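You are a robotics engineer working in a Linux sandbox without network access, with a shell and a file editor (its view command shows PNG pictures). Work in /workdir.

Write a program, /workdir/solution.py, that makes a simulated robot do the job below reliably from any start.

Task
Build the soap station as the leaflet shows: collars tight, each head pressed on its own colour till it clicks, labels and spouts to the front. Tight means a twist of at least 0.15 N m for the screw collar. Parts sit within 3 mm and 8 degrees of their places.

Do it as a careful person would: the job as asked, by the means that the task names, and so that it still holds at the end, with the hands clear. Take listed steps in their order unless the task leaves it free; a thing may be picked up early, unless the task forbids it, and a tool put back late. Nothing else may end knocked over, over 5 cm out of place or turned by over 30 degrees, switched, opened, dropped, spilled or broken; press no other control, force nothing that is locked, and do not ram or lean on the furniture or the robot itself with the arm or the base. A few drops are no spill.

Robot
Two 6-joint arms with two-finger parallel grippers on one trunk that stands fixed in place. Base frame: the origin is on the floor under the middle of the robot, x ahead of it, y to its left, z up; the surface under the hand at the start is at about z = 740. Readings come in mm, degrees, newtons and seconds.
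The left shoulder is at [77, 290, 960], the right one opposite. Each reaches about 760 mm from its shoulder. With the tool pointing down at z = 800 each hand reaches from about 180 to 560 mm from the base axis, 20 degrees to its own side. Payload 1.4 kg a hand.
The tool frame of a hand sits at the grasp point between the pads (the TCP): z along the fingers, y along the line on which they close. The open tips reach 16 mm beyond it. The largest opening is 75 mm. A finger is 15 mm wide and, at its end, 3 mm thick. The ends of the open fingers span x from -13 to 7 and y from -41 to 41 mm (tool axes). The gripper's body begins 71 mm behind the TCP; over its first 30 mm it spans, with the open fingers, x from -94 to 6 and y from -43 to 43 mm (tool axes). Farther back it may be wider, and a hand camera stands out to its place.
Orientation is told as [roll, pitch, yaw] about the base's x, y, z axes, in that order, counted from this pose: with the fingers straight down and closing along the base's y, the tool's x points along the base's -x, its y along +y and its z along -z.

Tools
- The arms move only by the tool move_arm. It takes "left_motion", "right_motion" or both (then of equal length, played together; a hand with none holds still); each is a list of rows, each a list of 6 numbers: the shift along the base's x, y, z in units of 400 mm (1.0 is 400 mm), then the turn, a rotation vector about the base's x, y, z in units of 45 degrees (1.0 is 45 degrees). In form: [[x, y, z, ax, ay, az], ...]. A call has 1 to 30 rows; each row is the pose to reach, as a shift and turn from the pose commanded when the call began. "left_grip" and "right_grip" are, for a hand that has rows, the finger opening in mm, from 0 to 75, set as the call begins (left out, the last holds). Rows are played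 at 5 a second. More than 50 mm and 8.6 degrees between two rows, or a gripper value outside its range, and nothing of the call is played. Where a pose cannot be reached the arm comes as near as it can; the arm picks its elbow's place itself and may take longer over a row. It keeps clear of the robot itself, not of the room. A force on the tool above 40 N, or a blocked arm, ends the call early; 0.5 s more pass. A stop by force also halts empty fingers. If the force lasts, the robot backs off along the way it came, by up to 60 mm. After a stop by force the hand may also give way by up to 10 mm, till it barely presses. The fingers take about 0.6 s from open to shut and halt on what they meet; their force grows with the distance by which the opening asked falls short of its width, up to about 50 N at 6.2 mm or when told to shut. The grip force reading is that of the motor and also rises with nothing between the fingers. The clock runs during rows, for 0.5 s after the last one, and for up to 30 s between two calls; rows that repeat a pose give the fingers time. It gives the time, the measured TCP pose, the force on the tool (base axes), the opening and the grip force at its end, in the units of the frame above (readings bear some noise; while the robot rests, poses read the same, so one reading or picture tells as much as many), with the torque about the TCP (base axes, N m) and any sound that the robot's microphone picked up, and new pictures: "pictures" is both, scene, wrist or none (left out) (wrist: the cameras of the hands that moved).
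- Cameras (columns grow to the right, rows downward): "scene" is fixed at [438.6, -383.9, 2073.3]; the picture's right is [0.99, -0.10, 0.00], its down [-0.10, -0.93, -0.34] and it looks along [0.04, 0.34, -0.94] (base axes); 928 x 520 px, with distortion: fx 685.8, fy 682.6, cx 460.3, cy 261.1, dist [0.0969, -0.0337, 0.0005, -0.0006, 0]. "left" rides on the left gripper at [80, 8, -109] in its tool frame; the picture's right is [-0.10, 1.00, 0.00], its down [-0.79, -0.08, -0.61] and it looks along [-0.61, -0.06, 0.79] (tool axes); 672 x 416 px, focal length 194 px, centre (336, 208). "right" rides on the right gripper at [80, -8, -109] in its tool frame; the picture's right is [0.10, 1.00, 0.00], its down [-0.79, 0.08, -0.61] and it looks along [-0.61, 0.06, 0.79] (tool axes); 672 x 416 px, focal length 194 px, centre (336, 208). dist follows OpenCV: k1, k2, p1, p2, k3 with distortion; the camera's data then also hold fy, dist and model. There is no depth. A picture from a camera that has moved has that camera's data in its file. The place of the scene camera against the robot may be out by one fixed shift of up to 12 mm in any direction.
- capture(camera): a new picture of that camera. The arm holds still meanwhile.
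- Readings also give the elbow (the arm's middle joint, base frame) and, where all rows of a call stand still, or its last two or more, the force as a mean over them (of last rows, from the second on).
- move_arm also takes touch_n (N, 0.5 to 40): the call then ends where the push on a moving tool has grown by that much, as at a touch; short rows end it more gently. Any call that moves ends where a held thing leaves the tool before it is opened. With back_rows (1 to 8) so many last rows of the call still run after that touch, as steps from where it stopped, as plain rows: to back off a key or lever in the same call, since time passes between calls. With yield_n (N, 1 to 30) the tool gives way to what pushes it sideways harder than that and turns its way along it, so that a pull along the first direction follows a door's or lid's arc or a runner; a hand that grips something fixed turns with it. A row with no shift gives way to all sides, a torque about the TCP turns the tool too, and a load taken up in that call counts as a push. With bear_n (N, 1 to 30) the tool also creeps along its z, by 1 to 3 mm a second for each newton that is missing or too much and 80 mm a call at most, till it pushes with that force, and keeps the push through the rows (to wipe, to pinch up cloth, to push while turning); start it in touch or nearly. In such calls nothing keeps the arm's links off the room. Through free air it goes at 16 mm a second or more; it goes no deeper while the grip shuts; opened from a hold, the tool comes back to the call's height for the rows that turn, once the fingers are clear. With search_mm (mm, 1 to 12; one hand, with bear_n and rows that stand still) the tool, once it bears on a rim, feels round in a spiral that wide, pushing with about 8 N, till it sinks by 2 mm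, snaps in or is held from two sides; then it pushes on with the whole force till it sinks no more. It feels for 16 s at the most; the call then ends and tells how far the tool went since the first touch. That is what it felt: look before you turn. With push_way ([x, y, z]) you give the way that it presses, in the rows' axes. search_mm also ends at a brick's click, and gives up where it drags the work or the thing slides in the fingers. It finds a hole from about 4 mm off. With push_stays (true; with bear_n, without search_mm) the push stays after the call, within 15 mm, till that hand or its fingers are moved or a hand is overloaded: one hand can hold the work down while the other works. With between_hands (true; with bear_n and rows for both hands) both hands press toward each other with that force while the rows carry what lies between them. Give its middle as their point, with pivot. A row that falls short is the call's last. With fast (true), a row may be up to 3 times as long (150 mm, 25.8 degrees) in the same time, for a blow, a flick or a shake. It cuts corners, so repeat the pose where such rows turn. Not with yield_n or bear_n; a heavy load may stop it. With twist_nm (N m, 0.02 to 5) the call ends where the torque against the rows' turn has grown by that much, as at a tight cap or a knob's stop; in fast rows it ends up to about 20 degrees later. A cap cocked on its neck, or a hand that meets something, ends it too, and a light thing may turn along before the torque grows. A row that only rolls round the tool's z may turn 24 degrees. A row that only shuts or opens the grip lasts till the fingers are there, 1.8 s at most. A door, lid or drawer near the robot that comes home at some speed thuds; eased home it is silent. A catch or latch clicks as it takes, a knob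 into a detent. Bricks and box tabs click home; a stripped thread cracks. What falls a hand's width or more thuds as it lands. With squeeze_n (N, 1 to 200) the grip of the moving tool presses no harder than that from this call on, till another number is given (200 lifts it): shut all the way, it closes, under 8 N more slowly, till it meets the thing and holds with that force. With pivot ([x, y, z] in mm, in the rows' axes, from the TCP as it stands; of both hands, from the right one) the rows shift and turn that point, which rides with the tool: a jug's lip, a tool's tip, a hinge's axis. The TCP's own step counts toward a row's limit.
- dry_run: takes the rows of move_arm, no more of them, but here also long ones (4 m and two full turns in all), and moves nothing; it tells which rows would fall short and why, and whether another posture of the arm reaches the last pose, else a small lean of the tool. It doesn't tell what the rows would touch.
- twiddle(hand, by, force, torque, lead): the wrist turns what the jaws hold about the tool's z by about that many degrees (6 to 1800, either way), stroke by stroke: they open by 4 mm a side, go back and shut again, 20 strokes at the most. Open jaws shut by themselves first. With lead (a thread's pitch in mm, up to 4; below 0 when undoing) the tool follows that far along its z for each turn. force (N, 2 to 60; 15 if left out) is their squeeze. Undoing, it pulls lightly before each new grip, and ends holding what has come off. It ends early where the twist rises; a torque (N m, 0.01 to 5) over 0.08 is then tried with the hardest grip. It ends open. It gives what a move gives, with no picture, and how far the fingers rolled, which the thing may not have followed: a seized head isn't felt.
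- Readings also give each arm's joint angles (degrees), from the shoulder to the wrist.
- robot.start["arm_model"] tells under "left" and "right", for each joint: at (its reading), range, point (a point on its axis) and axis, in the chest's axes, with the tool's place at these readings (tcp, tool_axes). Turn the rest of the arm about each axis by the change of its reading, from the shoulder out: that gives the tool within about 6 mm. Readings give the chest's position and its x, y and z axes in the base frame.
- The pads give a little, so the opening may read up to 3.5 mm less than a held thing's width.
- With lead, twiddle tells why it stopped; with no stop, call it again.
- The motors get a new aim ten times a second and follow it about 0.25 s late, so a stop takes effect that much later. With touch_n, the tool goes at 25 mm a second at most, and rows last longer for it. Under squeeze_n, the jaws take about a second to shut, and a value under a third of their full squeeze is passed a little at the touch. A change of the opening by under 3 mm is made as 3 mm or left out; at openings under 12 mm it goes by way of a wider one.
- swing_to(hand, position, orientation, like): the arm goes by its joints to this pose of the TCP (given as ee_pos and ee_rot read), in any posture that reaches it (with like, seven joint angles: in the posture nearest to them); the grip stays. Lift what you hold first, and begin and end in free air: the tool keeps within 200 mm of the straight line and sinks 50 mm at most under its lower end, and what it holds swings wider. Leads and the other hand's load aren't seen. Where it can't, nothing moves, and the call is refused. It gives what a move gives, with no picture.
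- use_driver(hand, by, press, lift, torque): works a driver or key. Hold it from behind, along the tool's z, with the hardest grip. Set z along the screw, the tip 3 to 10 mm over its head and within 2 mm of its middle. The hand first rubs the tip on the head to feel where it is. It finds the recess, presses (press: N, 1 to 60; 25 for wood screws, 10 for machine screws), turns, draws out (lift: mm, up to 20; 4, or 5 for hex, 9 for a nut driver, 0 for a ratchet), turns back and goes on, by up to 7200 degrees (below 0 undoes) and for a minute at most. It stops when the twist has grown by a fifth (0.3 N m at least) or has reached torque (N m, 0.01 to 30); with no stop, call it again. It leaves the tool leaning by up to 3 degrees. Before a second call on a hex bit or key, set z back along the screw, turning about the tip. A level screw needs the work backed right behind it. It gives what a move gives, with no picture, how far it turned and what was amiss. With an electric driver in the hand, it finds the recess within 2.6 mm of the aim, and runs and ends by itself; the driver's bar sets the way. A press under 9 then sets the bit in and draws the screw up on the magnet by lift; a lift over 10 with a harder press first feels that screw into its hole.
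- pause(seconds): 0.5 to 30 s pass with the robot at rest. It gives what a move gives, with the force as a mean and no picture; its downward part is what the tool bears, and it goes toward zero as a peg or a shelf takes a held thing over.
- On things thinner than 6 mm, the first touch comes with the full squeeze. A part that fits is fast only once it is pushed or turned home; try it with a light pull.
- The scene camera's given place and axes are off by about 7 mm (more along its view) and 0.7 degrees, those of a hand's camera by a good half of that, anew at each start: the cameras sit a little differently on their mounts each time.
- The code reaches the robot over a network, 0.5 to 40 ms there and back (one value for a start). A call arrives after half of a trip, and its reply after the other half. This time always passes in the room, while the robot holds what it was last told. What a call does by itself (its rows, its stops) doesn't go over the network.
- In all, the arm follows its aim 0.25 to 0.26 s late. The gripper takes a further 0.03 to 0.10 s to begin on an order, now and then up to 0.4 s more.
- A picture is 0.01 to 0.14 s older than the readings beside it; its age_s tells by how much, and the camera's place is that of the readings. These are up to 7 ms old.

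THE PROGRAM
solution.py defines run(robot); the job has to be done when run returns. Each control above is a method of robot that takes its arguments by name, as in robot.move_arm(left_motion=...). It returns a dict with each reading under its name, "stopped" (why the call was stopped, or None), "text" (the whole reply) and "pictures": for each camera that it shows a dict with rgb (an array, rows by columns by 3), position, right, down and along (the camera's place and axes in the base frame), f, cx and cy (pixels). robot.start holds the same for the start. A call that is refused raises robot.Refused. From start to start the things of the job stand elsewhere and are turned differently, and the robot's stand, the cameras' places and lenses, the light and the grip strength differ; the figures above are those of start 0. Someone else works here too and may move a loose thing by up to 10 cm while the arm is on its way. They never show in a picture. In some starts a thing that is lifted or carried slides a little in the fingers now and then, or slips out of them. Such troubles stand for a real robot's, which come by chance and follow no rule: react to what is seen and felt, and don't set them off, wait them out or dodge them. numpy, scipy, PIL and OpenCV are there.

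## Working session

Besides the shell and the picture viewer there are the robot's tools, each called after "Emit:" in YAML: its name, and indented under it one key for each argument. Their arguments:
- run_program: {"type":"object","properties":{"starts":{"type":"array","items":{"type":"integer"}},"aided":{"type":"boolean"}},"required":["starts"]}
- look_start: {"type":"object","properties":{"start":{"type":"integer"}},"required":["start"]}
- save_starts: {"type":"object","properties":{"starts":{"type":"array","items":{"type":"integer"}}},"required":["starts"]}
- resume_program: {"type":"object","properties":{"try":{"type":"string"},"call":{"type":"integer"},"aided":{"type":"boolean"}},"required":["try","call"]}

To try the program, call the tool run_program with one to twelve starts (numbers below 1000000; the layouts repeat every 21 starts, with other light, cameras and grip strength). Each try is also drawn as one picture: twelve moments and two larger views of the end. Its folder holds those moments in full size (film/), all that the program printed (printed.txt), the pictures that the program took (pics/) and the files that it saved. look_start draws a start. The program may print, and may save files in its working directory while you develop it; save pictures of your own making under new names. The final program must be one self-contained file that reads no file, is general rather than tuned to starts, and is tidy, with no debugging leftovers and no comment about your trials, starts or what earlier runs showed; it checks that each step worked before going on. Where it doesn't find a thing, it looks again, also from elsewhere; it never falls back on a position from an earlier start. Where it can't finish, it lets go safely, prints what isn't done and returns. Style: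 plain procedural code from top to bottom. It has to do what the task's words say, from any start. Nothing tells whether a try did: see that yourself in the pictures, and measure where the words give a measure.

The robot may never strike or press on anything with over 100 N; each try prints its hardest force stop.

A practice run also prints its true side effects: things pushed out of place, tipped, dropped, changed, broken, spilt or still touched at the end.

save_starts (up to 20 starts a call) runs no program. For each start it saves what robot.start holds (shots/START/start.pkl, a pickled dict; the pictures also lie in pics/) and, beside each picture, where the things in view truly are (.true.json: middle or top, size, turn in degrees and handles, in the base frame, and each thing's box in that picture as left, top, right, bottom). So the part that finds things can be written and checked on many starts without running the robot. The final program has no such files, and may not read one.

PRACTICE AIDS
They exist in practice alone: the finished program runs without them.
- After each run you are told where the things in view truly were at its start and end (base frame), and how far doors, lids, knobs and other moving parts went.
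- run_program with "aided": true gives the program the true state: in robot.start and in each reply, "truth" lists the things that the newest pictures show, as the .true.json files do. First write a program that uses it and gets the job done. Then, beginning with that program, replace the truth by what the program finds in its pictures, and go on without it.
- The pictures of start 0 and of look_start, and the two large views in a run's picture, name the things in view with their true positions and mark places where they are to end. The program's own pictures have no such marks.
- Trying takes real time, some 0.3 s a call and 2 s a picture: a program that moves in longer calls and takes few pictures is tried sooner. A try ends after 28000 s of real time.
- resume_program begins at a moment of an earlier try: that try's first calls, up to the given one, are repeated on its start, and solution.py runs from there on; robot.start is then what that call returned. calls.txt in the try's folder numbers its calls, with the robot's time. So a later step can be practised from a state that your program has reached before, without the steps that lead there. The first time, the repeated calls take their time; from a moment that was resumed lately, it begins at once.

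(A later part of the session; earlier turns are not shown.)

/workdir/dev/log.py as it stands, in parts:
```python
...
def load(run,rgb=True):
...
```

```bash
cd /workdir; cat dev/geo0.py dev/cal0.py dev/bundle.py dev/ex.py dev/log.py dev/m.py dev/z.py tmp/lay.py; cat solution.py
```

```text
from vis import *
G=dict(pz=6,pitch=72,out=30,inn=25,top=30,wall=26,px=122,pr=8,sh=104,pin=5,lw=22,l0=9,l1=24,pl=137,pw=43,tip=119)
def holder(g=G):
    S=[box((-g['pl'],g['pl']),(-g['pw'],g['pw']),(g['pz']-.3,g['pz']),'steel')]
    for k,c in zip((-1,0,1),('purple','orange','teal')):
        x=k*g['pitch']
        for a in range(4):
            R=rot('z',90*a)
            prof=[(g['inn'],g['pz']),(g['out'],g['pz']),(g['out'],g['top']),(g['inn'],g['wall'])]
            S.append(solid([R@[u,s*(u),z]+[x,0,0] for u,z in prof for s in(-1,1)],'black'))
        S.append(box((x-g['lw'],x+g['lw']),(-g['out']-.3,-g['out']),(g['l0'],g['l1']),c))
    for x in(-g['px'],g['px']):
        S.append(lathe([(g['pr'],g['pz']),(g['pr'],g['sh'])],'post',x))
        S.append(lathe([(g['pin'],g['sh']),(g['pin'],g['tip']-2),(g['pin']-2,g['tip'])],'post',x))
    return S
def hand(opening):
    S=[box((-95,8),(-50,50),(-160,-62),'hand',50)]
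    for s in(-1,1):
        w=opening/2
        S.append(solid([(x,s*y,z) for x,y,z in[(8,w-3,18),(-14,w-3,18),(8,w+5,18),(-14,w+5,18),(8,w-3,-65),(-75,w-3,-65),(8,w+42,-50),(-75,w+42,-50)]],'hand',50))
    return S
from geo0 import *
from scipy.optimize import least_squares
def qof(r,h,pic=None):
    return ik(h,tool(r,h))[0]
def gravity(h,q):
    T,F=fk(h,q,True)
    ax=[-SIDE[h]*F[0][:3,2],F[1][:3,1],F[2][:3,1],F[3][:3,1],SIDE[h]*F[4][:3,2],-SIDE[h]*F[5][:3,0]]
    ms=[(1,1.4,[0,0,132]),(2,1.0,[125,0,55]),(3,.45,[60,0,40]),(4,.4,[10,0,0]),(5,.75,[45,0,-5])]
    tau=np.zeros(6)
    for k,m,c in ms:
        p=F[k][:3,:3]@c+F[k][:3,3]
        for j in range(k+1): tau[j]+=ax[j]@np.cross(p-F[j][:3,3],[0,0,-9.81*m])/1000
    return tau
from cal0 import *
def setlens(p,x):
    p['f']=194.2+x[0];p['cx']=336+x[1];p['cy']=208+x[2];p['dist']=np.array([x[3]/100,0,0,0,0])
def geostep(V,build,g,keys,lens=None,prior=np.diag([1,1,1,4,4,4.])**2,reach=4,shift=0,minshare=.3,damp=.3):
    S=build(g);m_=len(keys);N=m_+8;A=np.eye(N)*damp;b=np.zeros(N)
    Sd=[build({**g,k:g[k]+.002}) for k in keys];rs=[]
    for v in V:
        if lens is not None: tones(v['p']);setlens(v['p'],lens[v['h']])
        v['T'],v['H'],v['sh'],d=fit(v['p'],v['T'],S,prior,v['oth'],reach=reach,shift=shift)
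        if v['sh']<minshare: continue
        P,uv,n,_,_,W,I=d['o'];p=move_pts(inv(d['T']),P);Jg=np.zeros((len(P),N))
        for j,sd in enumerate(Sd):
            q=p.copy()
            for i in set(I):
                m=I==i;D=np.linalg.norm(p[m][:,None]-sd[i]['points'][None],axis=2);k=D.argmin(1)
                q[m]=np.where(D.min(1)[:,None]<.02,sd[i]['points'][k],p[m])
            Jg[:,j]=((project(v['p'],move_pts(d['T'],q))-uv)*n).sum(1)/.002
        if lens is not None:
            for j in range(4):
                pp=dict(v['p']);setlens(pp,lens[v['h']]+np.eye(4)[j]*.01)
                Jg[:,m_+j+4*(v['h']=='right')]=((project(pp,P)-uv)*n).sum(1)/.01
        J=d['J'];c=d['c'];K=np.linalg.solve((J.T*c)@J+np.linalg.inv(prior)*.1,(J.T*c)@Jg);Jr=Jg-J@K
        A+=(Jr.T*c)@Jr;b+=(Jr.T*c)@d['res'];rs.append(np.sqrt((c*d['res']**2).sum()/c.sum()))
    x=np.linalg.solve(A,b)*1.5
    for k,dx in zip(keys,x): g[k]+=dx
    if lens is not None: lens['left']+=x[m_:m_+4];lens['right']+=x[m_+4:]
    print(round(np.mean([v['sh'] for v in V]),3),round(np.mean(rs),3),' '.join(f'{k}={v:.1f}' for k,v in g.items()),lens or '')
from kin import *
np.set_printoptions(precision=1,suppress=True,linewidth=150)
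class Arm:
    def __init__(s,robot):
        s.robot=robot;s.r=robot.start;s.cmd={h:tool(s.r,h) for h in SIDE}
    def go(s,h,T,grip=None,hold=1,step=40,**kw):
        C=s.cmd[h];d=T[:3,3]-C[:3,3];v=rotvec(T[:3,:3]@C[:3,:3].T)
        n=int(max(1,np.ceil(np.linalg.norm(d)/step),np.ceil(np.linalg.norm(v)/7.5)))
        rows=[list(np.r_[d/400,v/45]*k/n) for k in range(1,n+1)]
        rows+=[rows[-1]]*min(hold,30-n)
        if grip is not None: kw[h+'_grip']=grip
        s.r=s.robot.move_arm(**{h+'_motion':rows},**kw)
        s.cmd[h]=T.copy() if not s.r['stopped'] else tool(s.r,h)
        M=tool(s.r,h)
        print(s.robot.n,h,T[:3,3],'err',M[:3,3]-T[:3,3],rotvec(M[:3,:3]@T[:3,:3].T),'F',s.r[h+'_contact_force'],s.r[h+'_opening'],s.r['stopped'] or '')
        return s.r
def look(target,dist,yaw,lean,side=0,off=0):
    "tool pose that has target in front of the camera, off deg from tool z"
    T=aim([0,0,0],yaw,lean,side)
    c=np.array([80,0,-109])+dist*np.array([-np.sin(np.radians(off)),0,np.cos(np.radians(off))])
    T[:3,3]=np.array(target)-T[:3,:3]@c
    return T
def ok(h,T):
    q,sl=ik(h,T);return sl>3 and (q>LO+2).all() and (q<HI-2).all()
import os,pickle,time,numpy as np,cv2
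class Log:
    "dev wrapper: records each call and reply in calls.pkl"
    def __init__(s,robot):
        s.r=robot;s.start=robot.start;s.Refused=robot.Refused;os.makedirs('im',exist_ok=True);s.f=open('calls.pkl','wb');s.n=0
        s.dump('start',{},robot.start)
    def dump(s,name,kw,rep):
        rep=dict(rep)
        for c,p in rep.get('pictures',{}).items(): cv2.imwrite(f'im/{s.n:03d}_{c}.png',p['rgb'][:,:,::-1],[cv2.IMWRITE_PNG_COMPRESSION,1])
        rep['pictures']={c:{k:v for k,v in p.items() if k!='rgb'} for c,p in rep.get('pictures',{}).items()}
        pickle.dump((s.n,name,kw,rep),s.f);s.f.flush()
    def __getattr__(s,name):
        def f(**kw):
            rep=getattr(s.r,name)(**kw);s.n+=1;s.dump(name,kw,rep);return rep
        return f
def load(run,rgb=True):
    out=[]
    with open(run+'/calls.pkl','rb') as f:
        while True:
            try: c=pickle.load(f)
            except EOFError: break
            if rgb:
                for cam,p in c[3]['pictures'].items():
                    im=cv2.imread(f'{run}/im/{c[0]:03d}_{cam}.png')
                    if im is not None: p['rgb']=im[:,:,::-1].copy()
            out.append(c)
    return out
#!/usr/bin/env python3
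"montage: m.py out cols scale files..."
import sys,cv2,numpy as np,os
def montage(ims,cols,out,scale=1,labels=None):
    ims=[cv2.resize(i,None,fx=scale,fy=scale,interpolation=cv2.INTER_CUBIC if scale>1 else cv2.INTER_AREA) if scale!=1 else i.copy() for i in ims]
    H=max(i.shape[0] for i in ims);W=max(i.shape[1] for i in ims)
    rows=-(-len(ims)//cols);M=np.zeros((rows*H,cols*W,3),np.uint8)
    for k,i in enumerate(ims):
        if labels: cv2.putText(i,str(labels[k]),(4,18),0,.55,(0,0,255),2)
        M[k//cols*H:k//cols*H+i.shape[0],k%cols*W:k%cols*W+i.shape[1]]=i
    cv2.imwrite(out,M)
if __name__=='__main__':
    f=sys.argv[4:]
    montage([cv2.imread(x) for x in f],int(sys.argv[2]),sys.argv[1],float(sys.argv[3]),[os.path.basename(x)[:-4] for x in f])
#!/usr/bin/env python3
"zoom: z.py out cols scale file:x0,y0,x1,y1 ... (with pixel ticks)"
import sys,cv2,numpy as np
from m import montage
def zoom(im,box,sc):
    x0,y0,x1,y1=box
    c=cv2.resize(im[y0:y1,x0:x1],None,fx=sc,fy=sc,interpolation=cv2.INTER_CUBIC)
    st=10 if sc>=6 else 20
    for x in range(-(-x0//st)*st,x1,st):
        X=int((x-x0+.5)*sc);cv2.line(c,(X,0),(X,6),(255,0,0));cv2.putText(c,str(x),(X-10,17),0,.35,(255,0,0))
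    for y in range(-(-y0//st)*st,y1,st):
        Y=int((y-y0+.5)*sc);cv2.line(c,(0,Y),(6,Y),(255,0,0));cv2.putText(c,str(y),(7,Y+4),0,.35,(255,0,0))
    return c
if __name__=='__main__':
    ims=[]
    for a in sys.argv[4:]:
        f,b=a.split(':');g=1
        im=cv2.imread(f);b=b.split(',')
        if len(b)>4: im=(255*(im/255.)**float(b[4])).astype(np.uint8)
        ims.append(zoom(im,[int(v) for v in b[:4]],float(sys.argv[3])))
    montage(ims,int(sys.argv[2]),sys.argv[1])
import pickle,cv2,numpy as np,json
def things(s):
    out={}
    for c in ('scene','left','right'):
        for t in json.load(open(f'shots/{s}/pics/000_{c}.true.json'))['things']:
            out[(t['name'],tuple(t['centre']))]=t
    return list(out.values())
if __name__=='__main__':
  ims=[]
  names=set()
  for s in range(21):
    im=np.full((330,440,3),255,np.uint8)
    P=lambda x,y:(int(220-y*0.3),int(310-x*0.3))
    for y in(300,-300):
        cv2.circle(im,P(60,y),4,(0,0,0),-1)
        cv2.circle(im,P(60,y),int(550*.3),(200,200,200),1)
    T=things(s)+things(s+21 if s+21<40 else s)
    for t in T:
        names.add(t['name'])
        c=t['centre'];sz=t['size'];a=np.radians(t['yaw'])
        R=np.array([[np.cos(a),-np.sin(a)],[np.sin(a),np.cos(a)]])
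        pts=[P(*(c[:2]+R@np.array([i*sz[0]/2,j*sz[1]/2]))) for i,j in((1,1),(1,-1),(-1,-1),(-1,1))]
        col={'soap bottle':(150,0,150),'lotion bottle':(0,120,255),'gel bottle':(150,150,0),'pump head':(0,0,255),'screw collar':(0,160,0),'soap station holder':(255,0,0)}.get(t['name'],(0,0,0))
        cv2.polylines(im,[np.array(pts)],True,col,1)
        cv2.line(im,P(*c[:2]),P(*(c[:2]+R@np.array([0,-45]))),col,1)
    cv2.putText(im,str(s),(10,30),0,1,(0,0,255),2)
    ims.append(im)
    h=[t for t in T if t['name']=='soap station holder'][0]
    b=[t for t in T if t['name']=='locking bar'][0]
    print(s,h['centre'],h['yaw'],b['centre'],b['yaw'],[t['centre'][:2] for t in things(s) if t['name']=='pump insert'], set(t['foot_top_z'][0] for t in T))
  print(names)
  ims+= [ims[0]*0]*3
  cv2.imwrite('tmp/lay.png',np.vstack([np.hstack(ims[i:i+4]) for i in range(0,24,4)]))
import sys;sys.path.insert(0,'/workdir/dev')
from ex import *
from log import Log
def run(robot):
    robot=Log(robot);A=Arm(robot)
    rng=np.random.default_rng(1)
    for h in ('left','right'):
        s=SIDE[h]
        home=aim([250,470*s,980],0)
        n=0
        while n<22:
            T=look([428+rng.uniform(-30,60),101+rng.uniform(-80,80),760],rng.uniform(230,330),-s*rng.uniform(-40,100),rng.uniform(-15,45),rng.uniform(-20,20),rng.uniform(5,25))
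            if not ok(h,T) or T[2,3]<905: continue
            if np.linalg.norm(rotvec(T[:3,:3]@A.cmd[h][:3,:3].T))>100: continue
            A.go(h,T,hold=3,pictures='wrist');n+=1
        if h=='left':
            views=[([431,276,750],140,-30,10,0,20,790),([515,342,750],135,0,20,0,25,790),([613,300,810],150,0,50,0,22,790),([613,300,850],130,0,20,0,20,860),([552,200,760],150,-10,15,0,20,790)]
        else:
            views=[([402,-84,750],135,0,0,0,25,770),([402,-84,750],135,0,30,0,25,770),([593,-175,850],135,10,20,0,25,860),([593,-175,850],135,10,55,0,25,820)]
        for t,d,y,l,sd,off,_ in views:
            T=look(t,d+25,y,l,sd,off);U=T.copy();U[2,3]=930
            A.go(h,U);A.go(h,T,hold=3,pictures='wrist',touch_n=15) if 0 else A.go(h,T,hold=3,pictures='wrist');A.go(h,U)
        A.go(h,aim([330,250*s,980],0),grip=30,hold=3,pictures='wrist')
        A.go(h,aim([330,250*s,980],0),grip=0,hold=5,pictures='wrist')
        A.go(h,home,grip=75)
    robot.capture(camera='scene')
```

View /workdir/start0/pics/000_scene.png

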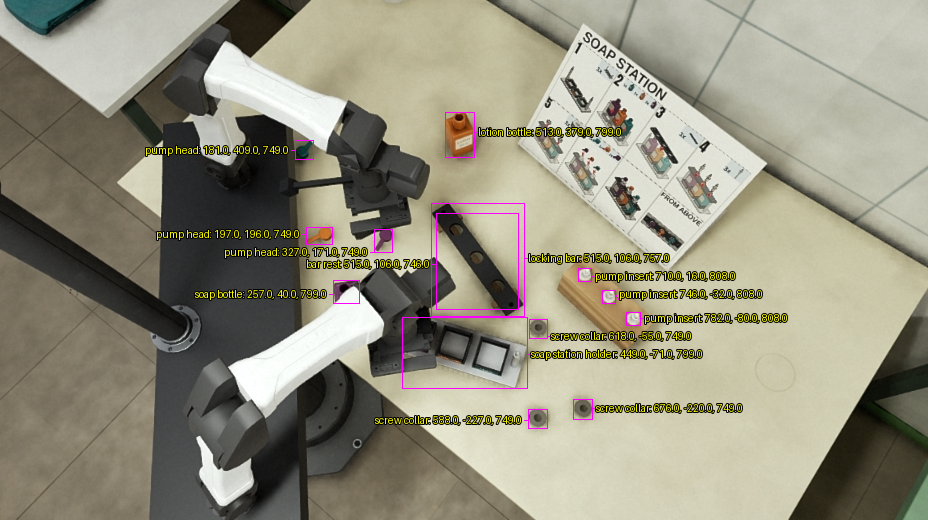

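```bash
cd /workdir; cat shots/1/pics/000_scene.true.json | python -c "
import json,sys
d=json.load(sys.stdin)
print({k:v for k,v in d.items() if k!='things'})
for t in d['things']: print(t)"; cd runs/006_start1; python ../../dev/m.py ../../tmp/a.png 3 0.9 im/024_left.png im/027_left.png im/030_left.png im/033_left.png im/036_left.png im/064_right.png im/067_right.png im/070_right.png im/073_right.png
```

```text
{'time_s': 0.0}
{'name': 'soap station holder', 'centre': [428.0, 101.0, 799.0], 'size': [274.0, 86.0, 119.0], 'yaw': -93.0, 'tilt': 0, 'foot_top_z': [740.0, 859.0], 'box': [363, 260, 522, 353]}
{'name': 'locking bar', 'centre': [552.0, 123.0, 757.0], 'size': [270.0, 42.0, 11.0], 'yaw': -89.0, 'tilt': 0, 'foot_top_z': [752.0, 763.0], 'box': [332, 212, 477, 289]}
{'name': 'soap bottle', 'centre': [317.0, 323.0, 799.0], 'size': [48.0, 48.0, 118.0], 'yaw': 109.0, 'tilt': 0, 'foot_top_z': [740.0, 858.0], 'box': [318, 386, 367, 434]}
{'name': 'pump insert', 'centre': [575.0, -117.0, 808.0], 'size': [24.0, 24.0, 127.0], 'yaw': -73.0, 'tilt': 0, 'foot_top_z': [745.0, 872.0], 'box': [516, 162, 529, 178]}
{'name': 'lotion bottle', 'centre': [609.0, 594.0, 799.0], 'size': [48.0, 48.0, 118.0], 'yaw': -46.0, 'tilt': 0, 'foot_top_z': [740.0, 858.0], 'box': [98, 292, 161, 341]}
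{'name': 'pump insert', 'centre': [593.0, -175.0, 808.0], 'size': [24.0, 24.0, 127.0], 'yaw': -73.0, 'tilt': 0, 'foot_top_z': [745.0, 872.0], 'box': [540, 142, 554, 159]}
{'name': 'gel bottle', 'centre': [613.0, 300.0, 799.0], 'size': [48.0, 48.0, 118.0], 'yaw': 91.0, 'tilt': 0, 'foot_top_z': [740.0, 858.0], 'box': [277, 226, 321, 275]}
{'name': 'pump insert', 'centre': [611.0, -232.0, 808.0], 'size': [24.0, 24.0, 127.0], 'yaw': -73.0, 'tilt': 0, 'foot_top_z': [745.0, 872.0], 'box': [564, 123, 577, 140]}
{'name': 'screw collar', 'centre': [484.0, -105.0, 749.0], 'size': [33.0, 33.0, 18.0], 'yaw': 117.0, 'tilt': 0, 'foot_top_z': [740.0, 758.0], 'box': [523, 228, 541, 248]}
{'name': 'pump head', 'centre': [431.0, 276.0, 749.0], 'size': [27.0, 54.0, 18.0], 'yaw': -106.0, 'tilt': 0, 'foot_top_z': [740.0, 758.0], 'box': [342, 326, 357, 356]}
{'name': 'screw collar', 'centre': [402.0, -84.0, 749.0], 'size': [33.0, 33.0, 18.0], 'yaw': -102.0, 'tilt': 0, 'foot_top_z': [740.0, 758.0], 'box': [532, 269, 552, 289]}
{'name': 'pump head', 'centre': [515.0, 342.0, 749.0], 'size': [27.0, 54.0, 18.0], 'yaw': 110.0, 'tilt': 0, 'foot_top_z': [740.0, 758.0], 'box': [287, 301, 311, 326]}
{'name': 'screw collar', 'centre': [467.0, -248.0, 749.0], 'size': [33.0, 33.0, 18.0], 'yaw': -60.0, 'tilt': 0, 'foot_top_z': [740.0, 758.0], 'box': [595, 207, 614, 227]}
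{'name': 'pump head', 'centre': [450.0, 553.0, 749.0], 'size': [27.0, 54.0, 18.0], 'yaw': 40.0, 'tilt': 0, 'foot_top_z': [740.0, 758.0], 'box': [173, 381, 199, 412]}
{'name': 'pump holder', 'centre': [593.0, -175.0, 790.0], 'size': [180.0, 55.0, 100.0], 'yaw': -73.0, 'tilt': 0, 'foot_top_z': [740.0, 840.0], 'box': [496, 116, 593, 216]}
```

View /workdir/tmp/a.png

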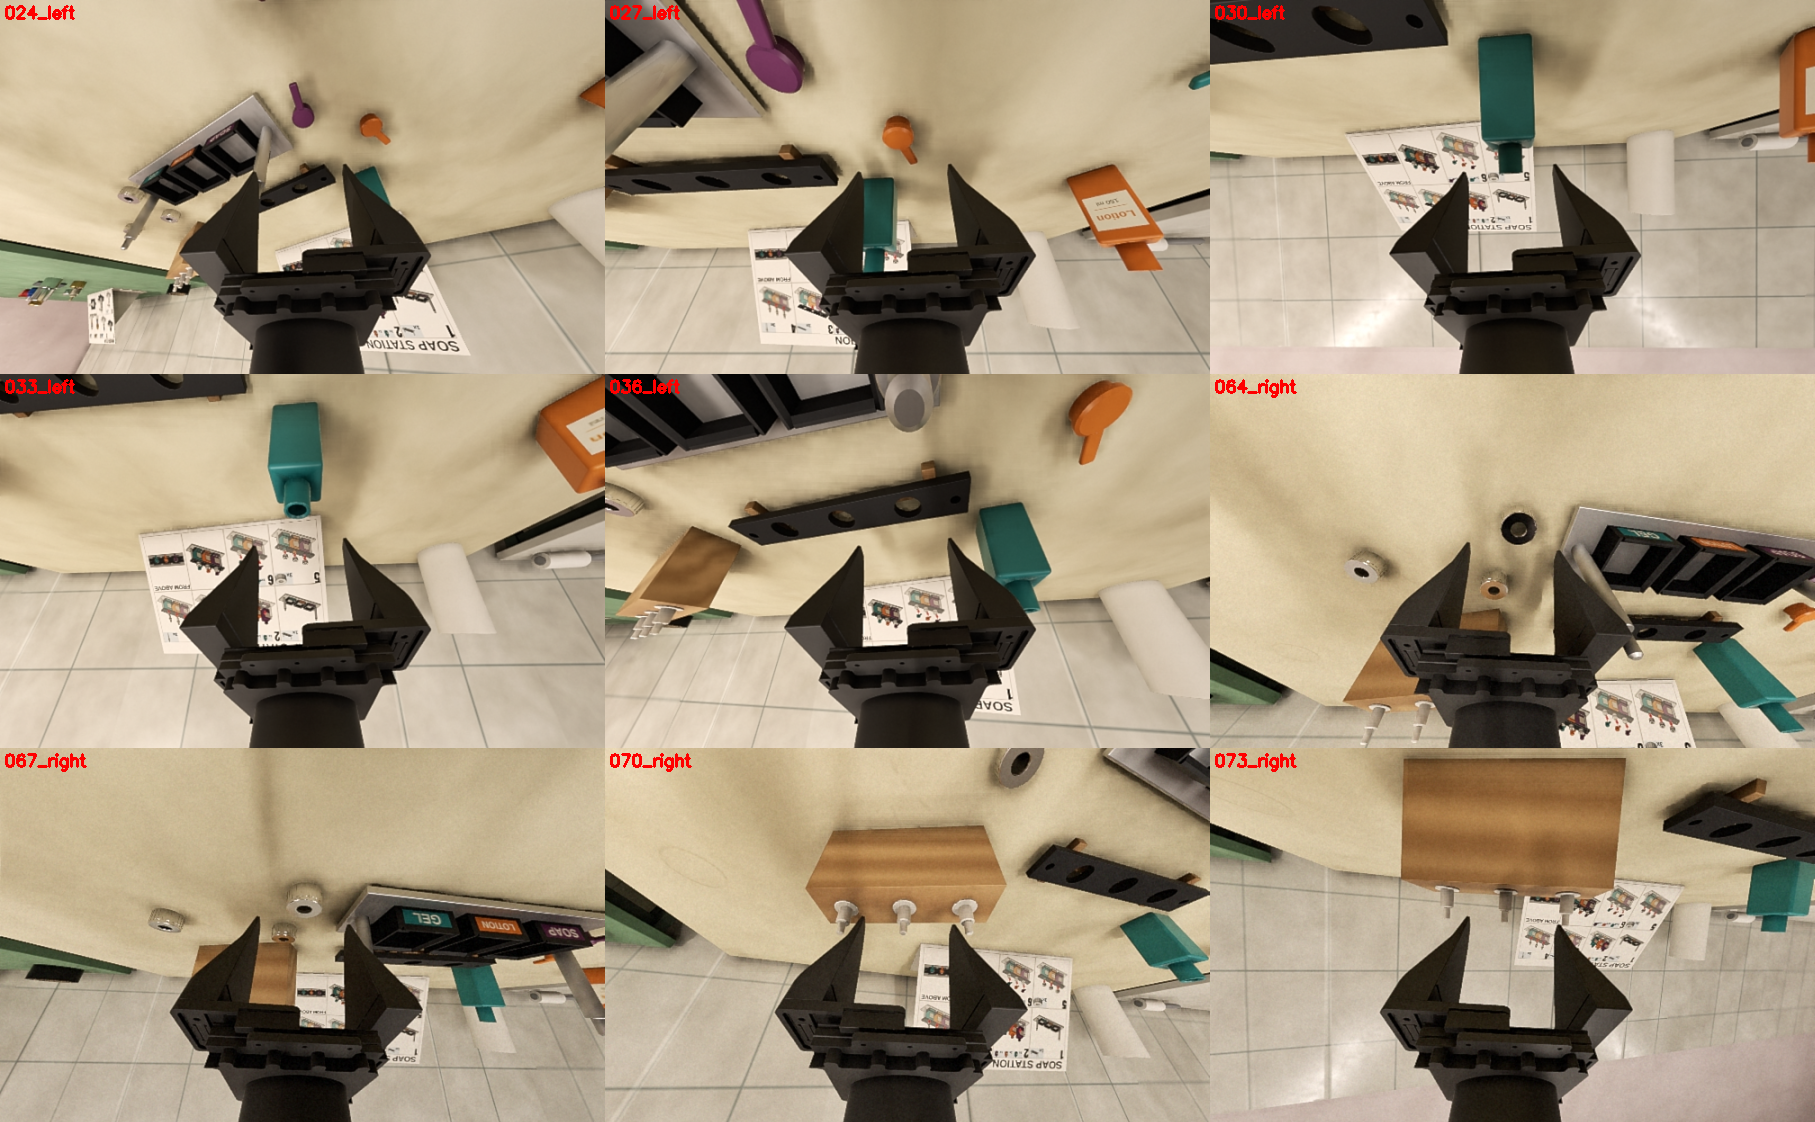

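```bash
cd /workdir/runs/006_start1; cd ../../dev; R=../runs/006_start1/im; python z.py ../tmp/a.png 3 5 $R/030_left.png:275,30,395,200 $R/033_left.png:275,20,395,190 $R/027_left.png:120,0,240,130 $R/070_right.png:230,130,350,240 $R/073_right.png:240,120,360,220 $R/067_right.png:280,130,400,230; cat ../tmp/t9.py | head -70; cat ../tmp/fing.py
```

```text
import sys,pickle;sys.path.insert(0,'/workdir/dev')
from vis import *
from z import zoom
from m import montage
ims=[]
for h in SIDE:
  for s in range(0,12):
    d=pickle.load(open(f'shots/{s}/start.pkl','rb'))
    p=d['pictures'][h];M=inv(cam(p))@tool(d,h)
    im=(255*(p['rgb'][:,:,::-1]/255)**.6).astype(np.uint8)
    for u in project(p,move_pts(M,np.array([[0,-39,16],[0,39,16.]]))): cv2.circle(im,tuple(u.round().astype(int)),1,(0,0,255),-1)
    ims.append(im[165:416,180:500])
montage(ims,6,'tmp/a.png')
import sys,pickle;sys.path.insert(0,'/workdir/dev')
from vis import *
from log import load
from m import montage
from scipy.sparse import lil_matrix
np.set_printoptions(precision=1,suppress=True,linewidth=170)
C=load('runs/006_start1')
p=C[3][3]['pictures']['left'];M0=inv(tool(C[3][3],'left'))@cam(p)@twist([0,0,0,1.5,1,-9])
def back(u,z=None,y=None):
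    d=M0[:3,:3]@rays(p,[u])[0];o=M0[:3,3]
    return o+d*((z-o[2])/d[2] if z is not None else (y-o[1])/d[1])
# chains, clockwise in left image; side -1/+1
A=[back((238,321),-68),back((198.8,281.2),-62),back((206.8,268.8),-52),back((264.5,212.8),-5),back((280,191),15),back((283.5,190.5),15),back((286.5,201),y=-37.5),back((285.7,290),y=-37.5)]
B=[back((390.3,265),y=37.5),back((380.5,191),y=37.5),back((381.3,182.5),15),back((384.5,182.2),15),back((398.5,201.2),-5),back((455.5,247.8),-48),back((478.5,283.5),-66),back((452,324),-70)]
X=np.array([A,B]);X[0,:,1]+=37.5;X[1,:,1]-=37.5;X0=X.copy();print(X)
def samples(X,h,op):
    P,D,I=[],[],[]
    for f,s in enumerate((-1,1)):
        for k in range(7):
            a,b=X[f,k],X[f,k+1];c=max(1,int(np.linalg.norm(X0[f,k]-X0[f,k+1])/3))
            for t in (np.arange(c)+.5)/c: P.append(a+t*(b-a)+[0,s*op/2,0]);D.append((b-a)/np.linalg.norm(b-a));I.append((f,k))
    m=np.array([1,SIDE[h],1]);return np.array(P)*m,np.array(D)*m*SIDE[h],np.array(I)
V=[]
for s in range(40):
    d=pickle.load(open(f'shots/{s}/start.pkl','rb'))
    for h in SIDE: V.append(dict(key=(s,h),h=h,p=d['pictures'][h],op=d[h+'_opening'],M=inv(cam(d['pictures'][h]))@tool(d,h)))
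MM={v['key']:v['M'] for v in V}
for n,h in((38,'left'),(39,'left'),(75,'right'),(76,'right'),(3,'left'),(5,'left'),(44,'right'),(45,'right')):
    V.append(dict(key=(1,h),h=h,p=C[n][3]['pictures'][h],op=C[n][3][h+'_opening'],M=MM[1,h],n=n))
keys=list(MM);mt={k:np.zeros(6) for k in keys};mt[1,'left']=np.array([0,0,0,1.5,1,-9])
def proj(v,X,m):
    P,D,I=samples(X,v['h'],v['op']);T=inv(twist(m))@v['M'];uv=project(v['p'],move_pts(T,P));t=project(v['p'],move_pts(T,P+.1*D))-uv
    n=np.c_[t[:,1],-t[:,0]];return uv,n/np.linalg.norm(n,axis=1,keepdims=True),I
pr=np.array([.4,.4,.4,3,3,5])
for it,(R,sg,geo) in enumerate([(20,10,0),(16,7,0),(12,5,0),(8,3,0),(8,3,1),(6,2,1),(5,2,1),(4,1.5,1),(3,1,1),(3,1,1),(2,.7,1),(2,.7,1),(2,.7,1),(2,.6,1),(2,.6,1)]):
    N=48+6*len(keys);Hh=np.zeros((N,N));b=np.zeros(N);rs=[]
    for v in V:
        m=mt[v['key']];uv,n,I=proj(v,X,m)
        at,st=peaks(*profiles(v['p'],uv,n,np.array(['hand']*len(uv)),np.array(['table']*len(uv)),R))
        w=st*np.exp(-.5*(at/sg)**2);tot=w.sum(1);a=(w*at).sum(1)/(tot+1e-9);c=tot/(tot+.1)
        if v['op']<60: c*=~(((I[:,0]==0)&((I[:,1]==0)|(I[:,1]>=(4 if v['op']<5 else 7))))|((I[:,0]==1)&((I[:,1]==6)|(I[:,1]<=(2 if v['op']<5 else -1)))))*5
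        J=np.zeros((len(uv),N));k=48+6*keys.index(v['key'])
        for j in range(6): J[:,k+j]=((proj(v,X,m+np.eye(6)[j]*.01)[0]-uv)*n).sum(1)*100
        if geo:
            for j in range(48): J[:,j]=((proj(v,X+np.eye(48)[j].reshape(X.shape)*.01,m)[0]-uv)*n).sum(1)*100
        ix=np.r_[0:48,k:k+6];Jx=J[:,ix];Hh[np.ix_(ix,ix)]+=(Jx.T*c)@Jx/sg**2;b[ix]+=(Jx.T*c)@a/sg**2;v['rms']=np.sqrt((c*a*a).sum()/c.sum());v['sh']=c.mean()
    w=1/np.r_[[8]*48,np.tile(pr,len(keys))]**2;cur=np.r_[(X-X0).ravel(),np.concatenate([mt[k] for k in keys])]
    x=np.linalg.solve(Hh+np.diag(w),b-w*cur);X+=x[:48].reshape(X.shape)
    for i,k in enumerate(keys): mt[k]=mt[k]+x[48+6*i:54+6*i]
    print(it,np.mean([v['rms'] for v in V]).round(2),np.mean([v['sh'] for v in V]).round(2),np.min([v['sh'] for v in V[:80]]).round(2))
print(X);Mt=np.array([mt[k] for k in keys]);print(Mt.mean(0),Mt.std(0),np.abs(Mt).max(0),mt[1,'left'],mt[1,'right'])
pickle.dump((X,mt),open('tmp/fing.pkl','wb'))
ims=[]
for v in V[80:84]+V[8:10]:
    im=cv2.resize(v['p']['rgb'][170:340,180:500,::-1],None,fx=2,fy=2,interpolation=cv2.INTER_CUBIC)
    for u in proj(v,X,mt[v['key']])[0]: cv2.circle(im,tuple(((u-[180,170]+.5)*2).astype(int)),1,(0,255,0),-1)
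    ims.append(im)
montage(ims,3,'tmp/a.png')
```

View /workdir/tmp/a.png

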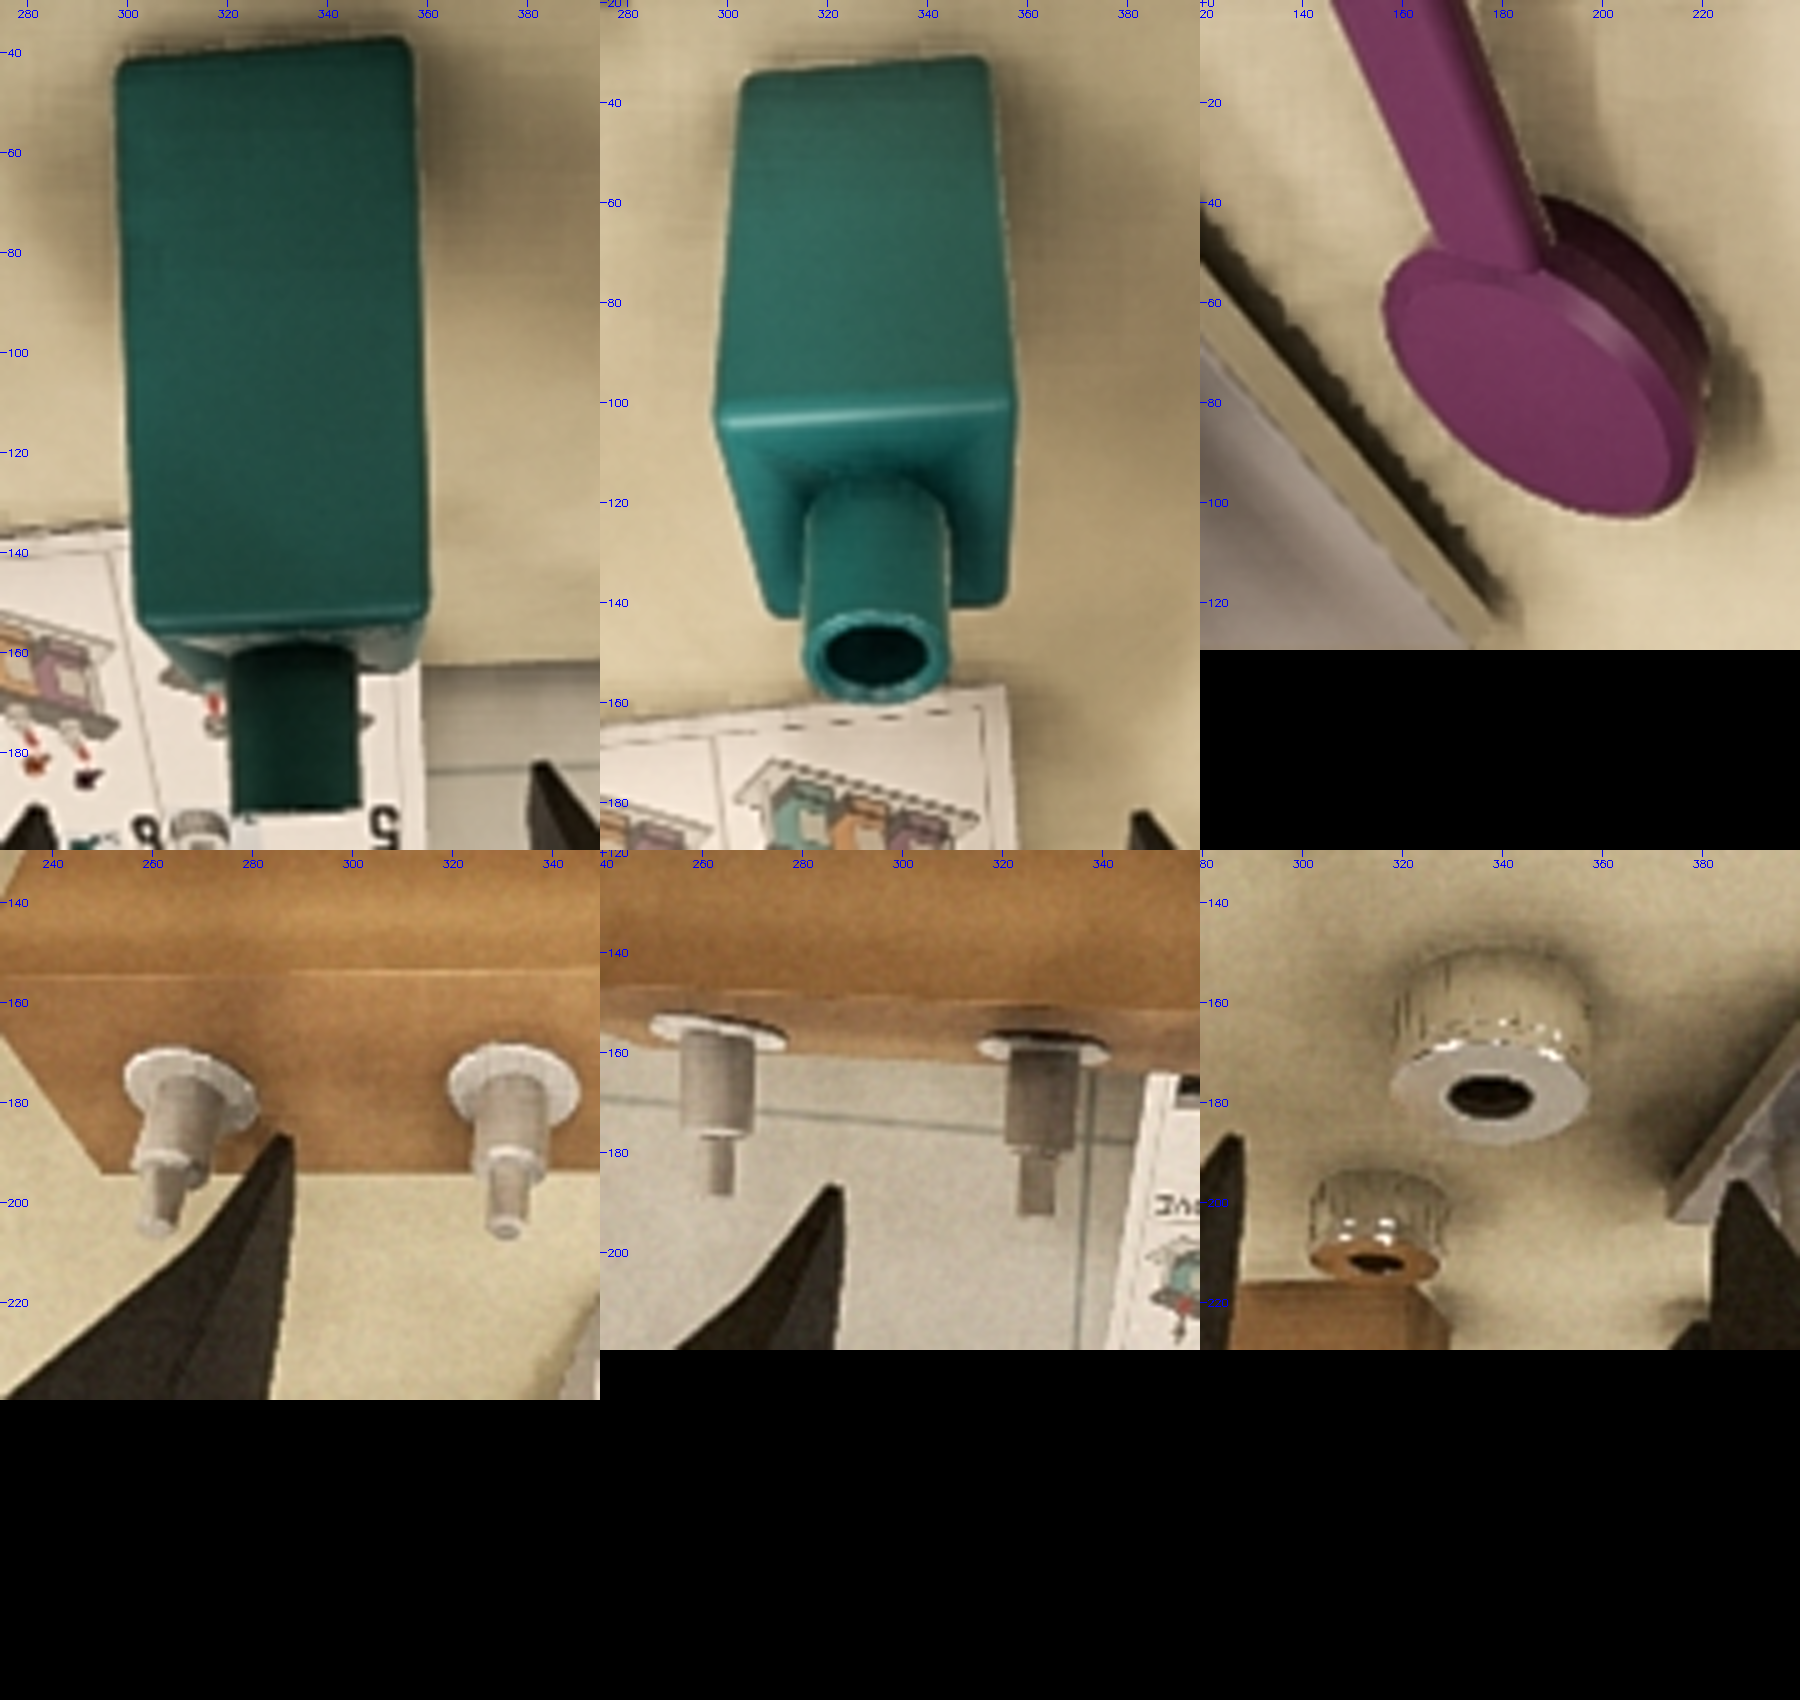

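```bash
cd /workdir; for f in tmp/t5.py tmp/t6.py tmp/t7.py tmp/t8.py; do echo "## $f"; cat $f; done
```

```text
## tmp/t5.py
exec(open('/workdir/tmp/t2.py').read().split("g=dict(G)")[0])
from bundle import *
g,old=pickle.load(open('tmp/v6b.pkl','rb'))
for v,o in zip(V,old): v.update(o)
g.update(tip=114.5,sh=99,pin=3.8)
lens={h:np.zeros(4) for h in SIDE}
for it in range(14): geostep(V,holder,g,[k for k in g if k not in('pl','pz')],lens,minshare=.5)
pickle.dump((g,[{k:v[k] for k in('n','h','T','H','sh')} for v in V],lens),open('tmp/v6c.pkl','wb'))
S=holder(g)
montage([draw(v['p'],[(v['T'],s) for s in S]+v['oth'],3,b,range(len(S))) for v in V for n,b in((43,(150,0,470,130)),(64,(352,130,672,330)),(67,(352,130,672,330)),(3,(150,0,470,160))) if v['n']==n],2,'tmp/a.png')
## tmp/t6.py
exec(open('/workdir/tmp/t2.py').read().split("g=dict(G)")[0])
from bundle import *
g,old=pickle.load(open('tmp/v6b.pkl','rb'))
for v,o in zip(V,old): v.update(o)
v=[v for v in V if v['n']==43][0];S=holder(g);p=v['p'];T=v['T']
o=outline(p,[(T,s) for s in S]+v['oth'],range(len(S)))
P,uv,n,inner,outer,W=o[:6]
at,st=peaks(*profiles(p,uv,n,inner,outer,4))
im=draw(p,[(T,s) for s in S]+v['oth'],5,(150,0,470,130),range(len(S)))
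for u,m,a,s in zip(uv,n,at,st):
    for k in np.where(s>.2)[0]:
        cv2.circle(im,tuple(((u+m*a[k]-[150,0]+.5)*5).astype(int)),2,(0,0,255),-1)
cv2.imwrite('tmp/a.png',im)
J=jac(p,T,P,n);print(np.abs(J).max(0),np.linalg.eigvalsh(J.T@J))
for k in range(4):
    T2,H_,sh,d=fit(p,T,S,np.diag([1,1,1,4,4,4.])**2,v['oth'],reach=4);print(untwist(inv(T)@T2),sh);T=T2
print(np.array([p['right'],p['down'],p['along']])@np.array([p['right'],p['down'],p['along']]).T*1e4)
print(T[:3,:3]@T[:3,:3].T*1e4)
## tmp/t7.py
exec(open('/workdir/tmp/t2.py').read().split("g=dict(G)")[0])
from bundle import *
import scipy.linalg as sl
g,old=pickle.load(open('tmp/v6b.pkl','rb'))
for v,o in zip(V,old): v.update(o);v['q']=qof(v['r'],v['h']);v['M']=inv(tool(v['r'],v['h']))@cam(v['p']);v['tau']=gravity(v['h'],v['q']);v['dq']=v['q']-qof(C[v['n']-1][3],v['h'])
H=H@twist([0,0,0,0,0,2])
def trial(name,feat,sig,show=False):
  for h in SIDE:
    W=[v for v in V if v['h']==h and v['n'] not in(24,)]
    for v in W: v['F']=np.array(feat(v));v['L']=sl.cholesky(np.linalg.inv(np.linalg.inv(v['H']*.5)+np.diag([.05,.05,.05,.2,.2,.2])**2))
    k=len(sig)
    def pred(v,x): return inv(fk(v['h'],v['q']+(x[12:].reshape(k,6)*v['F']).sum(0))@v['M']@twist(x[:6]))@H@twist(x[6:12])
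    pr=np.r_[[.4]*3,[4]*3,.01,.01,.3,.3,.3,1,np.repeat(sig,6)]
    f=lambda x:np.concatenate([v['L']@untwist(inv(v['T'])@pred(v,x)) for v in W]+[x/pr])
    r=least_squares(f,np.zeros(len(pr)));x=r.x
    E=np.array([untwist(inv(v['T'])@pred(v,x)) for v in W])
    print(name,h,'cost',round(r.cost),'res',E.std(0),'mount',x[:6]);print(x[12:].reshape(k,6))
    if show:
      for v in W:
        Tt=H@twist(x[6:12])@inv(v['T'])@inv(v['M']@twist(x[:6]))
        print(v['n'],v['q'].round(0),ik(h,Tt)[0]-v['q'],v['tau'],np.sign(v['dq']).astype(int))
if __name__=='__main__':
  one=np.ones(6)
  trial('off',lambda v:[one],[3])
  trial('off+tau',lambda v:[one,v['tau']],[3,.5])
  trial('+dir',lambda v:[one,v['tau'],np.tanh(v['dq']/1)],[3,.5,1])
  trial('+gain',lambda v:[one,v['tau'],np.tanh(v['dq']/1),np.radians(v['q']-[0,45,90,0,90,0])],[3,.5,1,2])
  trial('+sgn tau',lambda v:[one,v['tau'],np.tanh(v['dq']/1),np.radians(v['q']-[0,45,90,0,90,0]),np.tanh(v['tau']/.1)],[3,.5,1,2,1])
## tmp/t8.py
exec(open('/workdir/tmp/t7.py').read().split("def trial")[0])
np.set_printoptions(precision=1,suppress=True,linewidth=170)
for v in V:
    Tt=H@inv(v['T'])@inv(v['M']);Tr=tool(v['r'],v['h'])
    E=inv(Tr)@Tt
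    print(v['n'],v['q'].round(0).astype(int),'tool',untwist(E),'base',rotvec(Tt[:3,:3]@Tr[:3,:3].T),Tt[:3,3]-Tr[:3,3],'dq',ik(v['h'],Tt)[0]-v['q'])
```

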